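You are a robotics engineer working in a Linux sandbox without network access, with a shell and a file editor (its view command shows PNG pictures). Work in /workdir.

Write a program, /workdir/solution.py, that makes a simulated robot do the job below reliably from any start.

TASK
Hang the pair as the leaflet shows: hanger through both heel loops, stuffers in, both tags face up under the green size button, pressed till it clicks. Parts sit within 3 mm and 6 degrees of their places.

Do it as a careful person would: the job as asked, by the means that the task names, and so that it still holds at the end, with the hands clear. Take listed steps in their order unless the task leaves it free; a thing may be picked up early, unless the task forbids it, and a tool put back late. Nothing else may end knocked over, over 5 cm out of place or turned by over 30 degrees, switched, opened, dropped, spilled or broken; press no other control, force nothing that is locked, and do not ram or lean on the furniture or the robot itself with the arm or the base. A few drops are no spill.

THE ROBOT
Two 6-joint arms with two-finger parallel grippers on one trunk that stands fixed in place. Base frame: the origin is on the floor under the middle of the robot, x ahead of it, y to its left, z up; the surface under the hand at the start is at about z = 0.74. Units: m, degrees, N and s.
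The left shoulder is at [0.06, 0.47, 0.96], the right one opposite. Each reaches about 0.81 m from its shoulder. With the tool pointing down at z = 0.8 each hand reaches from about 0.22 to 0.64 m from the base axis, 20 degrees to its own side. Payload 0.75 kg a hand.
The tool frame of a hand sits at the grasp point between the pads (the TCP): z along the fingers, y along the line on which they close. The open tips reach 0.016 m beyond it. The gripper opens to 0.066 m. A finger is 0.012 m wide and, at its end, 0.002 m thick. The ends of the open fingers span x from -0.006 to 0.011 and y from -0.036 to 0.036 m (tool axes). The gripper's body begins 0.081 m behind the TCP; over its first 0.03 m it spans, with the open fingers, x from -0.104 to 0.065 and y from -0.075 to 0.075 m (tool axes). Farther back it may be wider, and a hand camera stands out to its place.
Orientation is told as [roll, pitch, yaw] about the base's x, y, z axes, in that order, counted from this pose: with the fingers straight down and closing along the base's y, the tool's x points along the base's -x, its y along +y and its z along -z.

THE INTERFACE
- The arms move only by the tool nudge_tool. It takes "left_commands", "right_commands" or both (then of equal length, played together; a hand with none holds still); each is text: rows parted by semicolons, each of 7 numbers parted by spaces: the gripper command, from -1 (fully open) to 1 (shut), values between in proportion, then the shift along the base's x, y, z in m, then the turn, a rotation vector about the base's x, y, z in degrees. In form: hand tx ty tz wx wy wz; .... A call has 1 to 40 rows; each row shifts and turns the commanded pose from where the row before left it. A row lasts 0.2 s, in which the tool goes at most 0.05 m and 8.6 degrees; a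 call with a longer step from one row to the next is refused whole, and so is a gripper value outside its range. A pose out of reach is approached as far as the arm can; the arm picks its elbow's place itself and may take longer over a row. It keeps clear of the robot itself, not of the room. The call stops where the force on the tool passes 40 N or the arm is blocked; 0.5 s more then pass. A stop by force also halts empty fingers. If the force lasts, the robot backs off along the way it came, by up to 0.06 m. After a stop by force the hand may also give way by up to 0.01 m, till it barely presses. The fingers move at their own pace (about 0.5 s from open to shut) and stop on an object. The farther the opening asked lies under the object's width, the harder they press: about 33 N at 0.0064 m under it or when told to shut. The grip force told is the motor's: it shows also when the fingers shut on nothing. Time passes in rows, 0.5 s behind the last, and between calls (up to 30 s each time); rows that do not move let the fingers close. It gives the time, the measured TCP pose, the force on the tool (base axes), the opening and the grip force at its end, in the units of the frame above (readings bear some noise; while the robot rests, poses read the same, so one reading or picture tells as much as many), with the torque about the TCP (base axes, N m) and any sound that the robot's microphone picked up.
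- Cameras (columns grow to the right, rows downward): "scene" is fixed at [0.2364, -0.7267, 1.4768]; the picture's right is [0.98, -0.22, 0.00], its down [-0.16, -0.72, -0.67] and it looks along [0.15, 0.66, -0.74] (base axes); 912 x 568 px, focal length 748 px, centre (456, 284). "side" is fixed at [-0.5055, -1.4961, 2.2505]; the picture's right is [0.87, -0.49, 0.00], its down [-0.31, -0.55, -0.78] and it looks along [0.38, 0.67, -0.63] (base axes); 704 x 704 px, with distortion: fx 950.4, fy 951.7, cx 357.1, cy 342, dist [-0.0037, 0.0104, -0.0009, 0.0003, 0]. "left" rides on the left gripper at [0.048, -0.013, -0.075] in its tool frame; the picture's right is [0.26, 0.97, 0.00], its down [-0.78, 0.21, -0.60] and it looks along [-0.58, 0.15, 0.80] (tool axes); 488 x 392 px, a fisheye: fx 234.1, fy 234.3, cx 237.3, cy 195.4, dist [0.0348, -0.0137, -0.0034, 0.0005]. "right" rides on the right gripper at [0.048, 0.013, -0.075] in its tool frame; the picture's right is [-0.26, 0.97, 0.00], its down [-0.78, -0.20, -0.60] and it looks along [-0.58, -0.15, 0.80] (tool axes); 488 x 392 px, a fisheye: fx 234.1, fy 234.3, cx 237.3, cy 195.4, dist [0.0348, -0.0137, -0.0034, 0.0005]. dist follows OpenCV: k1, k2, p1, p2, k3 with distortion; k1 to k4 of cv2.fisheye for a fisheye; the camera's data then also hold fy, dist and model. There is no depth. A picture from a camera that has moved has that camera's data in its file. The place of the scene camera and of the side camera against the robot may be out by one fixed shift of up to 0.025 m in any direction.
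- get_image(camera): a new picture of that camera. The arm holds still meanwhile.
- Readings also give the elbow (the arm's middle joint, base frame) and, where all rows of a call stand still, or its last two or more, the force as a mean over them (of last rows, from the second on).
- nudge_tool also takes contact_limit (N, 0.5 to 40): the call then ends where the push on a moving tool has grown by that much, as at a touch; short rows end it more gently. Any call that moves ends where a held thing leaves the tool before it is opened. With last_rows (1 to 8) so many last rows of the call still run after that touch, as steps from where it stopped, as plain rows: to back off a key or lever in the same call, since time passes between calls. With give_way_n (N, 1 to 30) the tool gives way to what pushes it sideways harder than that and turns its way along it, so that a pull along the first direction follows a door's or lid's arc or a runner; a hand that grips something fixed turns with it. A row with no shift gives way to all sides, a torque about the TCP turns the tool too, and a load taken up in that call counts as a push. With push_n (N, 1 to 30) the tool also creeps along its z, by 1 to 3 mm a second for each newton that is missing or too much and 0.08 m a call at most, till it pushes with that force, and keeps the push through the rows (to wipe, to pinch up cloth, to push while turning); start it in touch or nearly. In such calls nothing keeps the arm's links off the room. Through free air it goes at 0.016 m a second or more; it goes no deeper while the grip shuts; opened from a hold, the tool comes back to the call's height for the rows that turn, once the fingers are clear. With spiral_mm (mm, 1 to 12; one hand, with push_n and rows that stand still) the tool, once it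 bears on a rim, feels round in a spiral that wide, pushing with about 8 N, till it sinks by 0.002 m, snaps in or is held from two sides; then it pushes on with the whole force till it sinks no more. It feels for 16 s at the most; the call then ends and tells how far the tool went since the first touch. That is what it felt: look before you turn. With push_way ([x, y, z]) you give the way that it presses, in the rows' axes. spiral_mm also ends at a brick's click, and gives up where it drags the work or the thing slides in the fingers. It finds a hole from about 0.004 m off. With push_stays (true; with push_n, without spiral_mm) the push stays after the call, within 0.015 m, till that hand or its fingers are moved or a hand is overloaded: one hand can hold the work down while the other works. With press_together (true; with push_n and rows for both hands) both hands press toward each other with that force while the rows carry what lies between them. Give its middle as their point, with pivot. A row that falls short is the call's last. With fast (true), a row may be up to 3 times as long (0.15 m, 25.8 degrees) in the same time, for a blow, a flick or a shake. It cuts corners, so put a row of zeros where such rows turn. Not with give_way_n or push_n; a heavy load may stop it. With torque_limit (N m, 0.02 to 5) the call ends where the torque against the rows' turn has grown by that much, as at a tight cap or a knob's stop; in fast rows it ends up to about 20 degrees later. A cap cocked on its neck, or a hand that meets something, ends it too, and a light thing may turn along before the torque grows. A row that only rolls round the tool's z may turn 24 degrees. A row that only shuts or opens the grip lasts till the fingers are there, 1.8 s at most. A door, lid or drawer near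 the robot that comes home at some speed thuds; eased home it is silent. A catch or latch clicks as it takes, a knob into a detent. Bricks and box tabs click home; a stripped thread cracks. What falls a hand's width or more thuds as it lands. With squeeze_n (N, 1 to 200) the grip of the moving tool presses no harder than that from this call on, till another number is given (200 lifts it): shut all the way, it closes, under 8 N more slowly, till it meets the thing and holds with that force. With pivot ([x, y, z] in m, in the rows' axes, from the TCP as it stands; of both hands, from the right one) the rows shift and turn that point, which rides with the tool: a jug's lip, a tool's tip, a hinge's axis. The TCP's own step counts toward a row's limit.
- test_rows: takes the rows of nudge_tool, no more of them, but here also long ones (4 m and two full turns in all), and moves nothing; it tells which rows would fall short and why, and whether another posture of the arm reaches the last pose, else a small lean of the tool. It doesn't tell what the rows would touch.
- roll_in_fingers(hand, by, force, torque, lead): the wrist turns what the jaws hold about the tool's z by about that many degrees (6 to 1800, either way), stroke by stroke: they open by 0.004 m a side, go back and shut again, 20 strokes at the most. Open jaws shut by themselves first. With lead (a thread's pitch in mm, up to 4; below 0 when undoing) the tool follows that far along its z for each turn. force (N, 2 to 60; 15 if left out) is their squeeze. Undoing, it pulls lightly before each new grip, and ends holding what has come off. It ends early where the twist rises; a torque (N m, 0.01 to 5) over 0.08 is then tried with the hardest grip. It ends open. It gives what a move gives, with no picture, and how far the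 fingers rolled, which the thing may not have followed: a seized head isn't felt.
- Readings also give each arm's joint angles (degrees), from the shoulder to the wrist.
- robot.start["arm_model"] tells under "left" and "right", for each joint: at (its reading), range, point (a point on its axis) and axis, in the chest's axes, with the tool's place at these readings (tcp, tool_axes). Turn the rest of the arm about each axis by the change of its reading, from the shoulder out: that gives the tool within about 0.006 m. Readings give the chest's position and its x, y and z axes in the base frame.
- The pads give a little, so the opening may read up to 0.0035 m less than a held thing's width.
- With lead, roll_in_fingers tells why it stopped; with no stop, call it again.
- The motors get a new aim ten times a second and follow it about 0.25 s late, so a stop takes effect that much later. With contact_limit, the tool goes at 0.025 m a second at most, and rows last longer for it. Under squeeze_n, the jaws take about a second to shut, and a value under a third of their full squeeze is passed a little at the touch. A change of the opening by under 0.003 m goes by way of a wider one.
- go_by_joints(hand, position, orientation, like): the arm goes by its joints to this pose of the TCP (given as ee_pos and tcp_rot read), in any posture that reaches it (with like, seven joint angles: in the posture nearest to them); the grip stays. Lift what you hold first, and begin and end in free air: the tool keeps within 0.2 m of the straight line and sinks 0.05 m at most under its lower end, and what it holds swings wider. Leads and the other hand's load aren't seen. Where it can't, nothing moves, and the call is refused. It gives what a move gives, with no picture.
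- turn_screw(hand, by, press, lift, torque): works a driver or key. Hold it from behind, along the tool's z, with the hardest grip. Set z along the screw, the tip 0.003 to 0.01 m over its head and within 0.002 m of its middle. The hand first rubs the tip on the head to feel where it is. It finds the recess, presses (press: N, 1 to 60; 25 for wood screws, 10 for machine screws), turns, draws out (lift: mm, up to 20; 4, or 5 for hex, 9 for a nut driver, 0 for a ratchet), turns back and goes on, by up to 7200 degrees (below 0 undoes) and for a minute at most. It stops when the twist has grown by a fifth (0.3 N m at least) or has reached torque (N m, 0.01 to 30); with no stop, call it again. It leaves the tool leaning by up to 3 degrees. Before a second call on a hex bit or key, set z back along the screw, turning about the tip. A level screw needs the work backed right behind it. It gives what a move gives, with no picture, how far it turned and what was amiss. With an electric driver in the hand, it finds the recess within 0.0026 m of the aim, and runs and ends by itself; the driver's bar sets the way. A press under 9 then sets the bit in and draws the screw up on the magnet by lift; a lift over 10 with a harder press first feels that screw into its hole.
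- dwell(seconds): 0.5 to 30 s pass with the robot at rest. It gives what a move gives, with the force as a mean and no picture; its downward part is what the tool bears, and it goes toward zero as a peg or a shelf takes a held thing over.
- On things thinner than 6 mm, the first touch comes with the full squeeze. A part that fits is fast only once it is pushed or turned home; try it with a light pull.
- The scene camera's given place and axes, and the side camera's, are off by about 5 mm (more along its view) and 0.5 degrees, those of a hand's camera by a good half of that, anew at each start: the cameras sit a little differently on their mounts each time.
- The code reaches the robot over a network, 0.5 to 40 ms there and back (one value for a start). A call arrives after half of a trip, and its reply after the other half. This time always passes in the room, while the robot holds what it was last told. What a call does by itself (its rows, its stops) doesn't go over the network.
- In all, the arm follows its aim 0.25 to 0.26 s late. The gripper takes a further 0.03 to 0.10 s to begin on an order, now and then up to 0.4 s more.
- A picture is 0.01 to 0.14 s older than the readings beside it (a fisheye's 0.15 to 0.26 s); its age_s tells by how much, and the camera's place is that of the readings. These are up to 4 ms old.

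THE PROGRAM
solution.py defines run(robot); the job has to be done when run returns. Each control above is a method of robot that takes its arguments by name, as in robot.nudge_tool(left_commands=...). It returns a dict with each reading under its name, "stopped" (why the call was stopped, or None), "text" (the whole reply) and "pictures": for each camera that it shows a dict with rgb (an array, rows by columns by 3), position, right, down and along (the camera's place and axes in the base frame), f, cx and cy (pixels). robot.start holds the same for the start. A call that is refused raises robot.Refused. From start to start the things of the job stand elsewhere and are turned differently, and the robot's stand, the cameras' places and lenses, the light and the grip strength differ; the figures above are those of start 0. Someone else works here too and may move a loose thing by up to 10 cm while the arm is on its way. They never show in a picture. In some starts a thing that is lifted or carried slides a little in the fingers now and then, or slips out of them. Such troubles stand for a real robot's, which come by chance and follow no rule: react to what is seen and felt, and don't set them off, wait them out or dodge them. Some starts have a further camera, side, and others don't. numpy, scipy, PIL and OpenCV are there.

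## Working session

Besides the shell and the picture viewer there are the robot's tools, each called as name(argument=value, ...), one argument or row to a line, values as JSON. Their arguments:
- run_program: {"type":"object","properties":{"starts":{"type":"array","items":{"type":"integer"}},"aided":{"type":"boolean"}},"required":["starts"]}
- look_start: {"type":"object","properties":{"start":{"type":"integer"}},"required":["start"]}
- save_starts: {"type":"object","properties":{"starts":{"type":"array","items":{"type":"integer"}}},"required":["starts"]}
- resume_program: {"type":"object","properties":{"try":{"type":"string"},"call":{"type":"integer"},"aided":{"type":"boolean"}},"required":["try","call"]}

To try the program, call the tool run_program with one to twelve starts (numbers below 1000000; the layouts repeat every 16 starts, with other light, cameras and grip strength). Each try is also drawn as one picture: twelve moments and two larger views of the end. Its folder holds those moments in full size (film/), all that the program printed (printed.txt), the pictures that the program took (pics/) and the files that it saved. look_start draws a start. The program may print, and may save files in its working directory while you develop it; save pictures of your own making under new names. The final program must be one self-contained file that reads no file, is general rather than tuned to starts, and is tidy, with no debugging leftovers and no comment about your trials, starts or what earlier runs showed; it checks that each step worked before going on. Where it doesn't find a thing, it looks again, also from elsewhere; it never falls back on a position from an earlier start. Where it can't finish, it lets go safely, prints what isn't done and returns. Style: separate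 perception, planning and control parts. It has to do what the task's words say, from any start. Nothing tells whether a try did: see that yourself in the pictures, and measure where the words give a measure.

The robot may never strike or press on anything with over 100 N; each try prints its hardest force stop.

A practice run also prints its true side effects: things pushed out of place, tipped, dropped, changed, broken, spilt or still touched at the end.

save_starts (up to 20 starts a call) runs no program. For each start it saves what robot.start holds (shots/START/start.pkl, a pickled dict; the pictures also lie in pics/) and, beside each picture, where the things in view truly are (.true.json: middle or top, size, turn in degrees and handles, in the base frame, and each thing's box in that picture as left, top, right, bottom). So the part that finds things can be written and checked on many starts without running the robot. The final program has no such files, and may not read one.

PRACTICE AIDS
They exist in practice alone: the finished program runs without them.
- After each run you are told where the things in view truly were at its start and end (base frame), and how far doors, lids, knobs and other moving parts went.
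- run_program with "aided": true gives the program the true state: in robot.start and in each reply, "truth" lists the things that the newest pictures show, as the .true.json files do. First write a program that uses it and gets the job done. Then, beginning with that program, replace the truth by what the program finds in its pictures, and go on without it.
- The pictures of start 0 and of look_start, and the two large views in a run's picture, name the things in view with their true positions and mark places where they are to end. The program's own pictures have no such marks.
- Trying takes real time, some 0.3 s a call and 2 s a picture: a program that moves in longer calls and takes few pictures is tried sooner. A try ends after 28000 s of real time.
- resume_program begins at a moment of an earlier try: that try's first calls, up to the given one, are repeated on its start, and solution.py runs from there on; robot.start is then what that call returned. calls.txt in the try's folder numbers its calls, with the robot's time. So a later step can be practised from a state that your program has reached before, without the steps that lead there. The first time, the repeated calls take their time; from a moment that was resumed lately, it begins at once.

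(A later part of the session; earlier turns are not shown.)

View /workdir/runs/053_start1167/film.png

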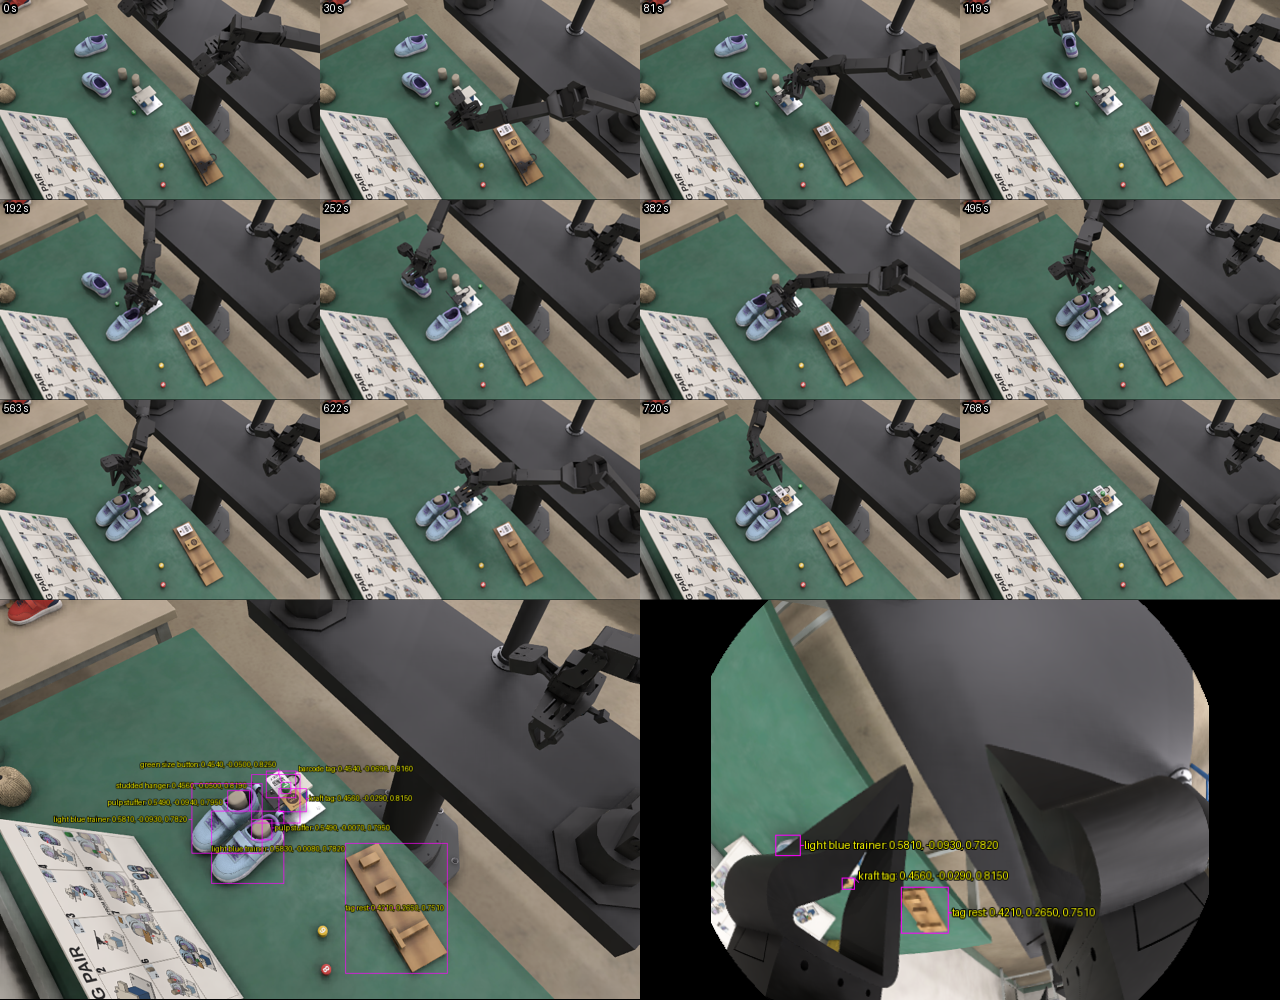

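```bash
cd /workdir && cat dev/sheet.py | head -30; python dev/sheet.py 053_start1168 72 235 30 && cp v/o.png v/slips_1168.png
```

```text
# sheet.py RUN t0 t1 [n] : the program's own pictures between two times
import sys,glob,cv2,numpy as np
run,t0,t1=sys.argv[1],float(sys.argv[2]),float(sys.argv[3]); n=int(sys.argv[4]) if len(sys.argv)>4 else 20
T=[float(l.split()[1]) for l in open(f'/workdir/runs/{run}/calls.txt') if 'get_image' in l]
F=sorted(f for f in glob.glob(f'/workdir/runs/{run}/pics/*.png')); F=F[len(F)-len(T):]
S=[(t,f) for t,f in zip(T,F) if t0<=t<=t1 and (len(sys.argv)<6 or any(c in f.split('/')[-1] for c in sys.argv[5].split(',')))]
S=[S[i] for i in np.unique(np.linspace(0,len(S)-1,min(n,len(S))).round().astype(int))]
ims=[]
for t,f in S:
    im=cv2.resize(cv2.imread(f),(366,270),interpolation=cv2.INTER_AREA); cv2.putText(im,'%.0f %s'%(t,f.split('/')[-1][:-4]),(4,16),0,.5,(0,255,255),1); ims.append(im)
while len(ims)%5: ims.append(0*ims[0])
cv2.imwrite('/workdir/v/o.png',np.vstack([np.hstack(ims[k:k+5]) for k in range(0,len(ims),5)]))
```

View /workdir/v/slips_1168.png

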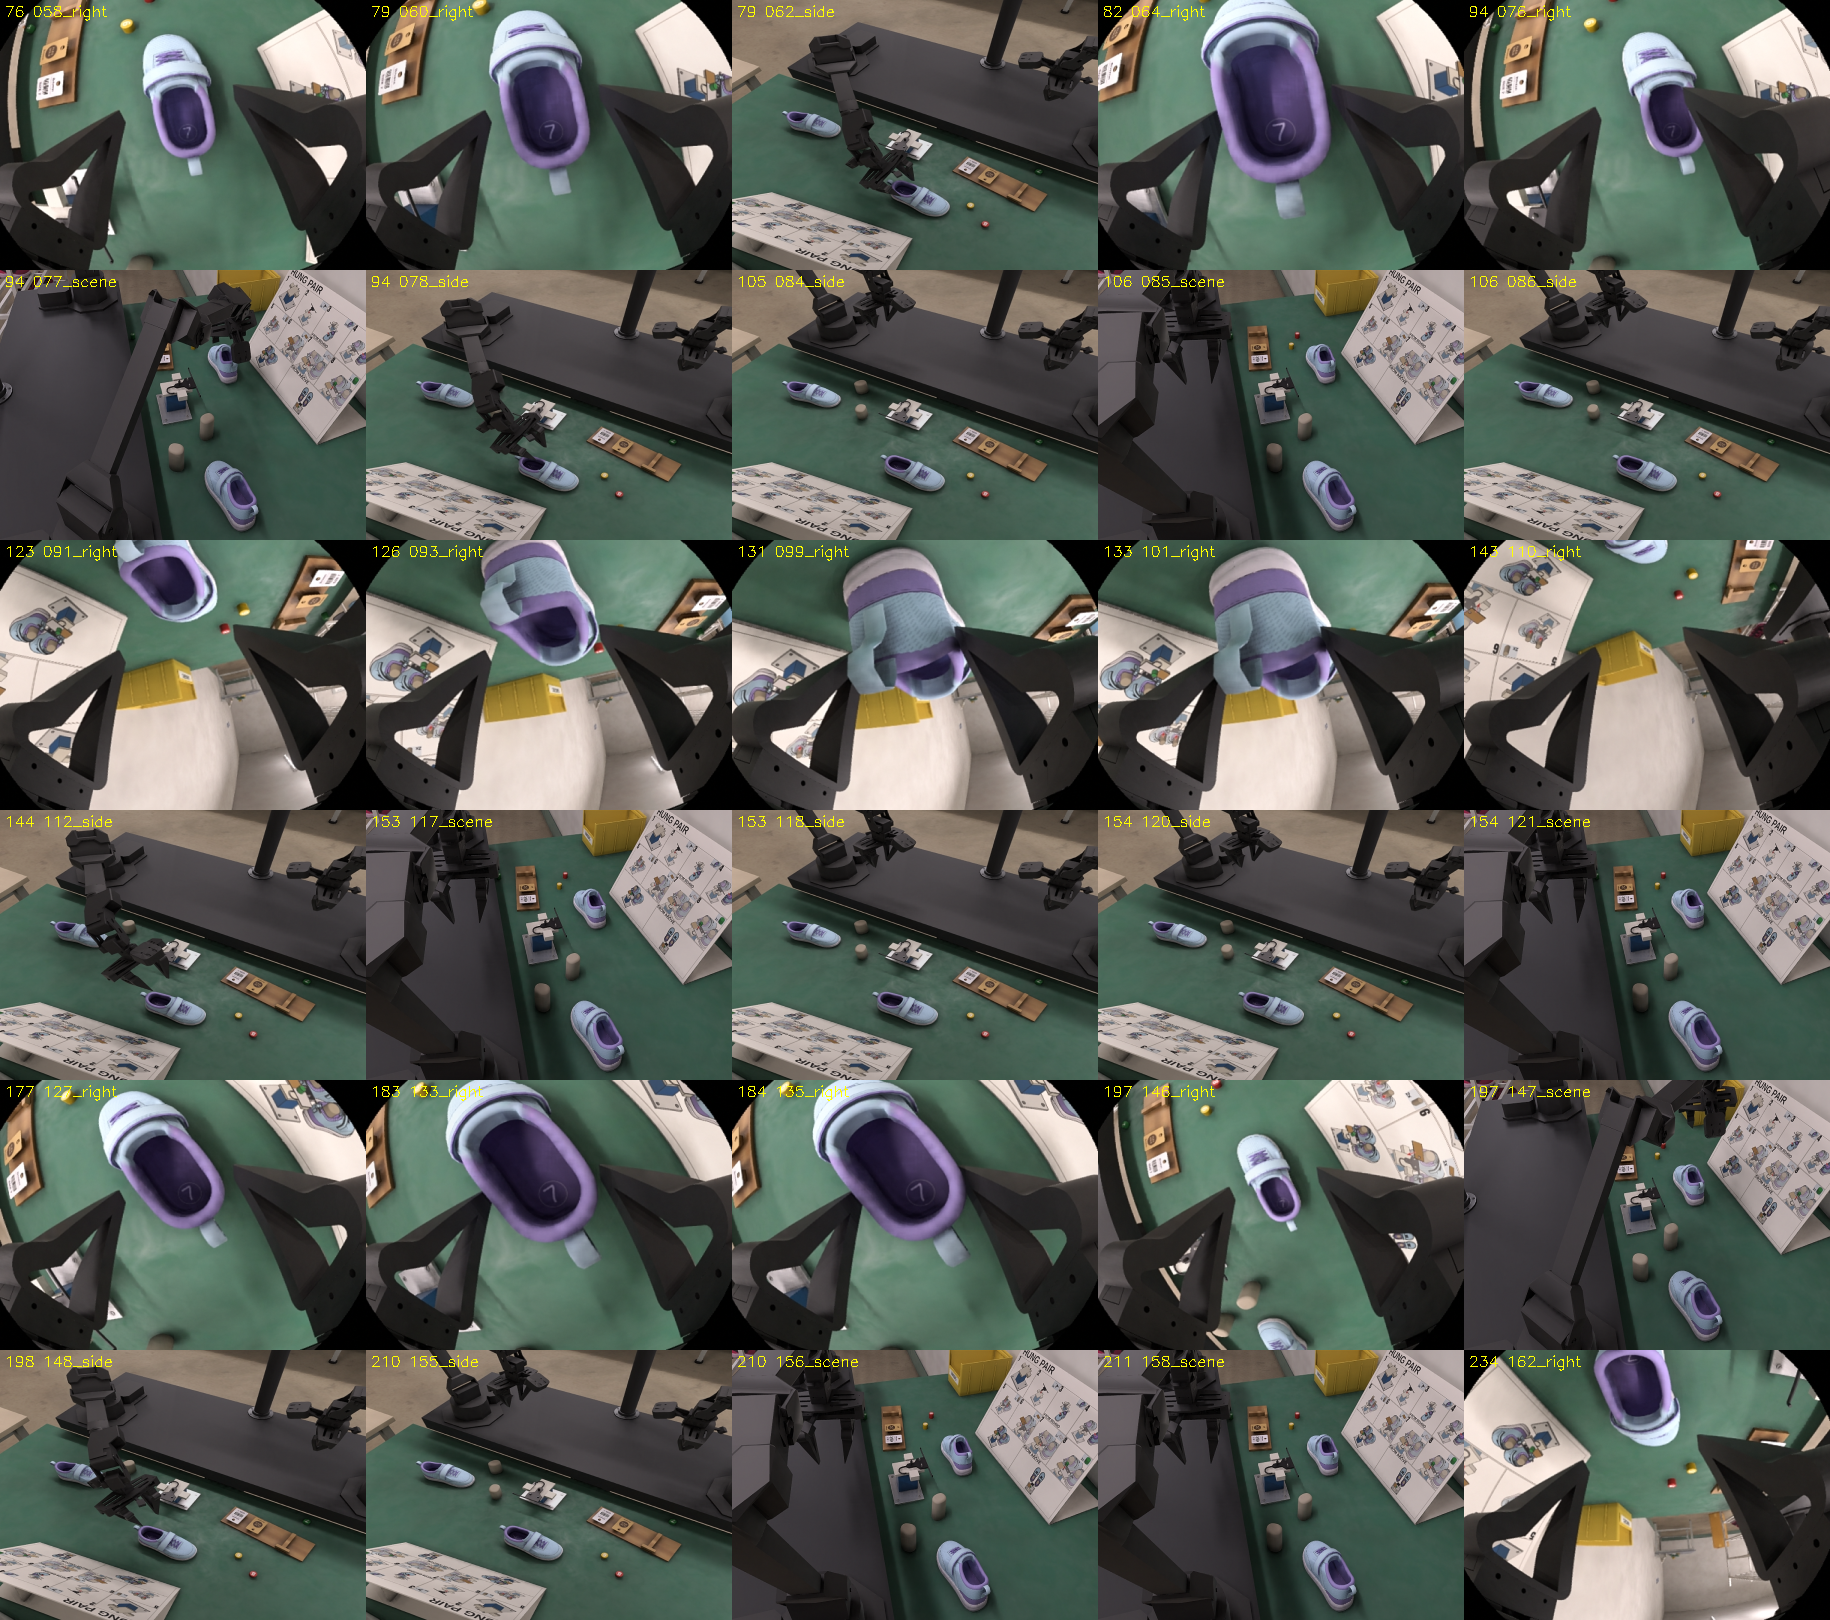

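```bash
cd /workdir && awk '$2>80 && $2<95 || $2>130 && $2<144 || $2>182 && $2<198' runs/053_start1168/calls.txt | tr '\n' ';' ; python - <<'E'
import cv2,glob,numpy as np
F=sorted(glob.glob('runs/053_start1168/pics/*right.png'))
sel=[f for f in F if any(a<=int(f.split('/')[-1][:3])<=b for a,b in((64,75),(100,109),(134,145),(168,180)))]
print(sel)
ims=[]
for f in sel[:16]:
    im=cv2.resize(cv2.imread(f),(390,314),interpolation=cv2.INTER_AREA); cv2.putText(im,f.split('/')[-1],(4,16),0,.5,(0,255,255),1); ims.append(im)
while len(ims)%4: ims.append(0*ims[0])
cv2.imwrite('v/slips_1168_close.png',np.vstack([np.hstack(ims[k:k+4]) for k in range(0,len(ims),4)]))
import json
ims=[]
for r in sorted(glob.glob('runs/053_*')):
    H=sorted(glob.glob(r+'/pics/*_left.png')+glob.glob(r+'/pics/*_right.png')); f=H[-1]
    im=cv2.imread(f); cv2.putText(im,r[-4:],(4,16),0,.6,(0,255,255),2); ims.append(im)
cv2.imwrite('v/ends_053.png',np.vstack([np.hstack(ims[k:k+4]) for k in range(0,12,4)]))
E
```

```text
53 81.5 s nudge_tool;54 81.5 s get_image;55 83.2 s nudge_tool;56 83.2 s get_image;57 86.3 s nudge_tool;58 87.1 s go_by_joints;59 88.0 s nudge_tool;60 88.9 s nudge_tool;61 89.9 s nudge_tool;62 92.2 s nudge_tool;63 93.5 s nudge_tool;64 93.5 s get_image;65 93.6 s get_image;66 93.8 s get_image;83 131.4 s nudge_tool;84 131.4 s get_image;85 133.2 s nudge_tool;86 133.3 s get_image;87 136.0 s nudge_tool;88 136.8 s go_by_joints;89 137.7 s nudge_tool;90 138.6 s nudge_tool;91 139.5 s nudge_tool;92 141.9 s nudge_tool;93 143.3 s nudge_tool;94 143.3 s get_image;95 143.4 s get_image;96 143.5 s get_image;113 183.2 s nudge_tool;114 183.2 s get_image;115 184.4 s nudge_tool;116 184.5 s get_image;117 186.3 s nudge_tool;118 186.3 s get_image;119 189.6 s nudge_tool;120 190.3 s go_by_joints;121 191.2 s nudge_tool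;122 192.2 s nudge_tool;123 193.9 s nudge_tool;124 196.3 s nudge_tool;125 197.2 s nudge_tool;126 197.2 s get_image;127 197.3 s get_image;128 197.5 s get_image;['runs/053_start1168/pics/064_right.png', 'runs/053_start1168/pics/066_right.png', 'runs/053_start1168/pics/101_right.png', 'runs/053_start1168/pics/135_right.png', 'runs/053_start1168/pics/137_right.png', 'runs/053_start1168/pics/168_right.png', 'runs/053_start1168/pics/170_right.png', 'runs/053_start1168/pics/174_right.png', 'runs/053_start1168/pics/177_right.png', 'runs/053_start1168/pics/180_right.png']
```

View /workdir/v/slips_1168_close.png

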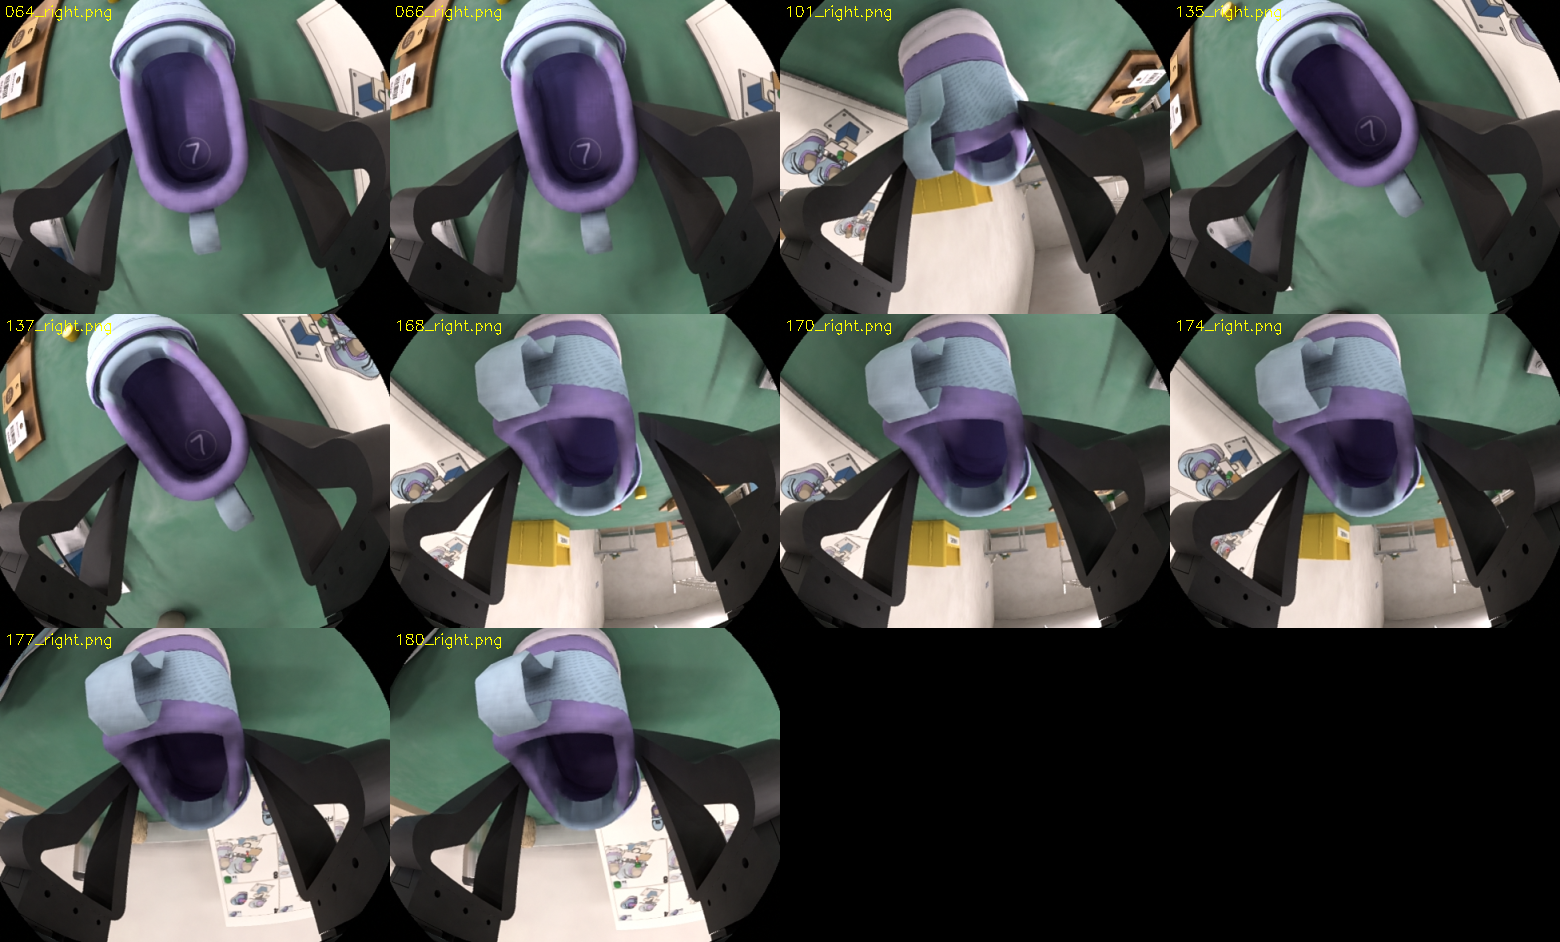

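View /workdir/v/ends_053.png

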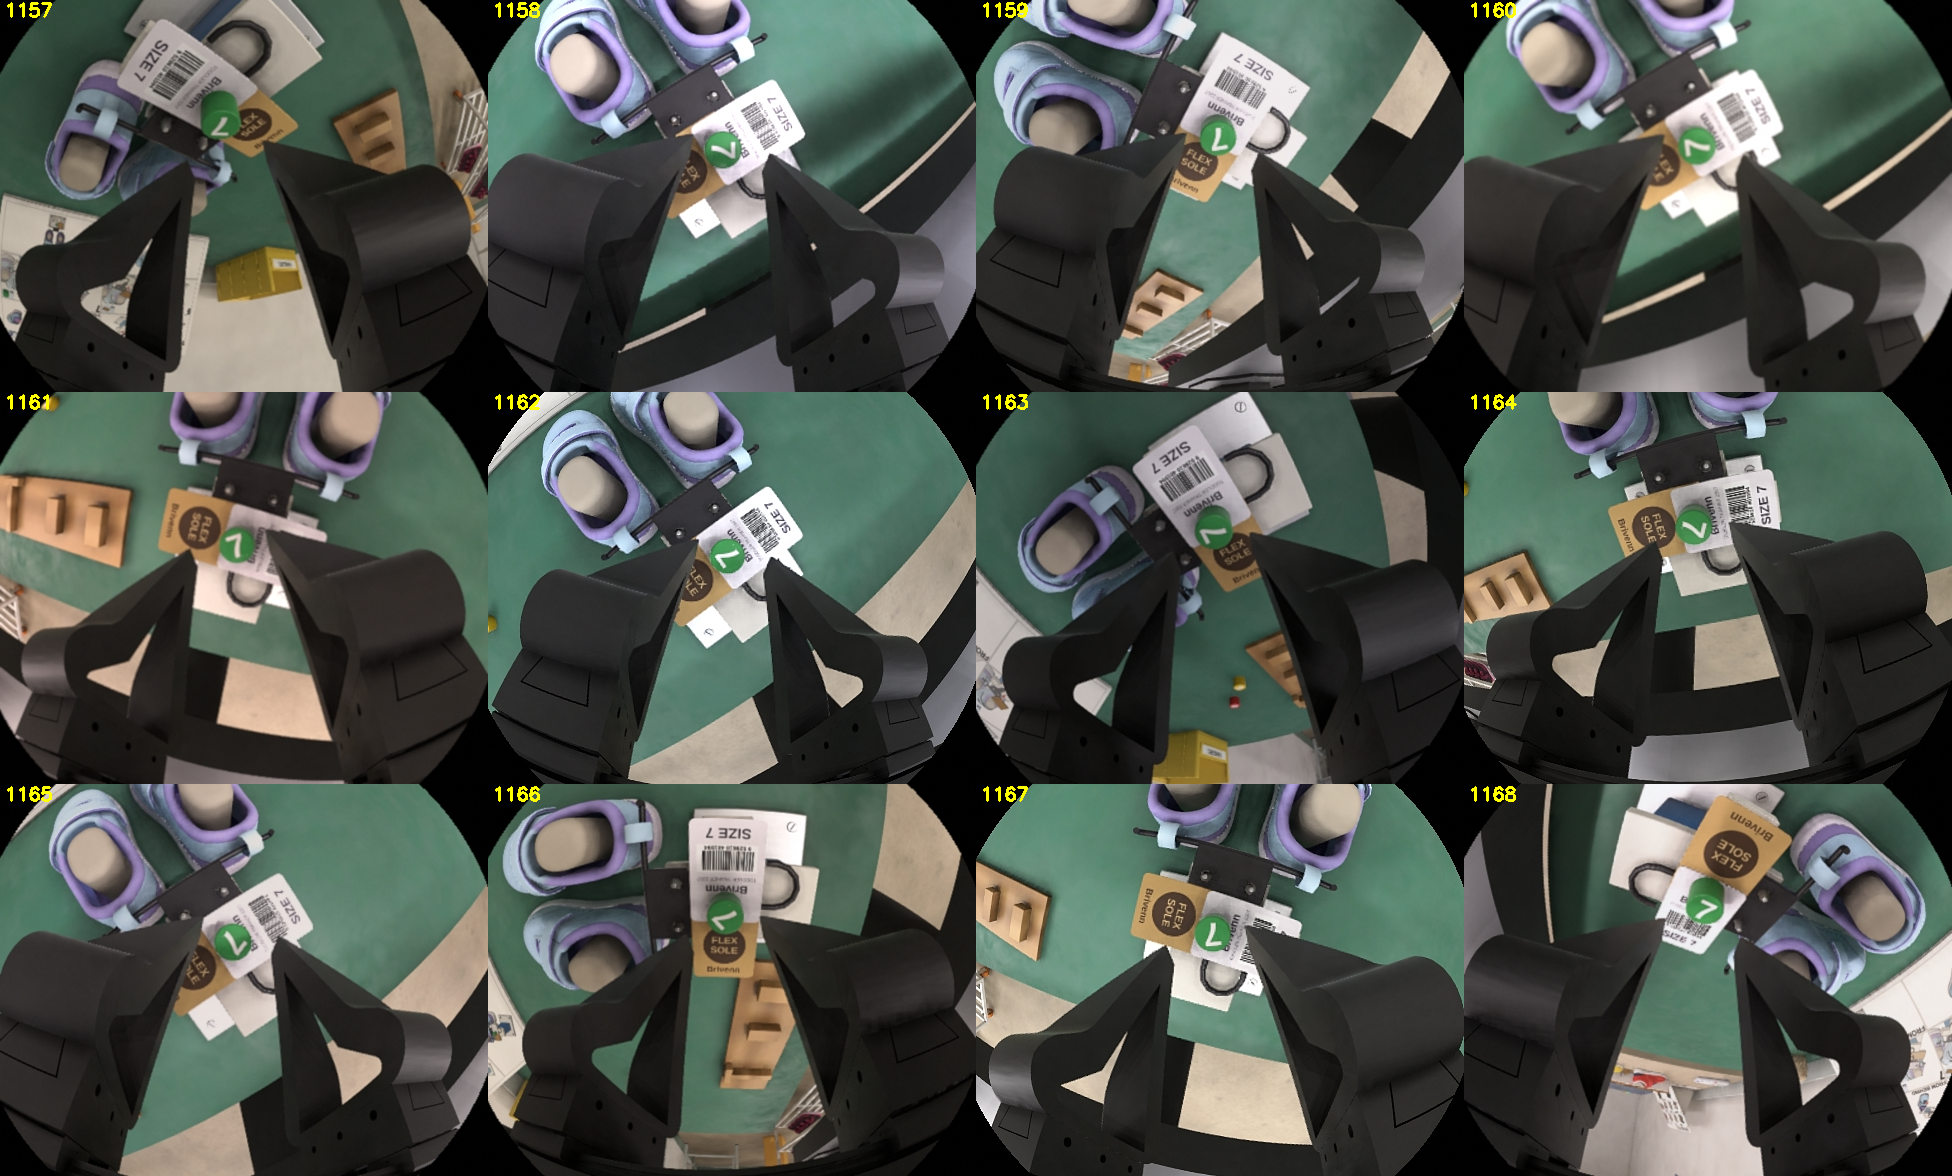

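```bash
cd /workdir && cmp solution.py bak/solution_final_051.py && echo same
```

```text
same
```

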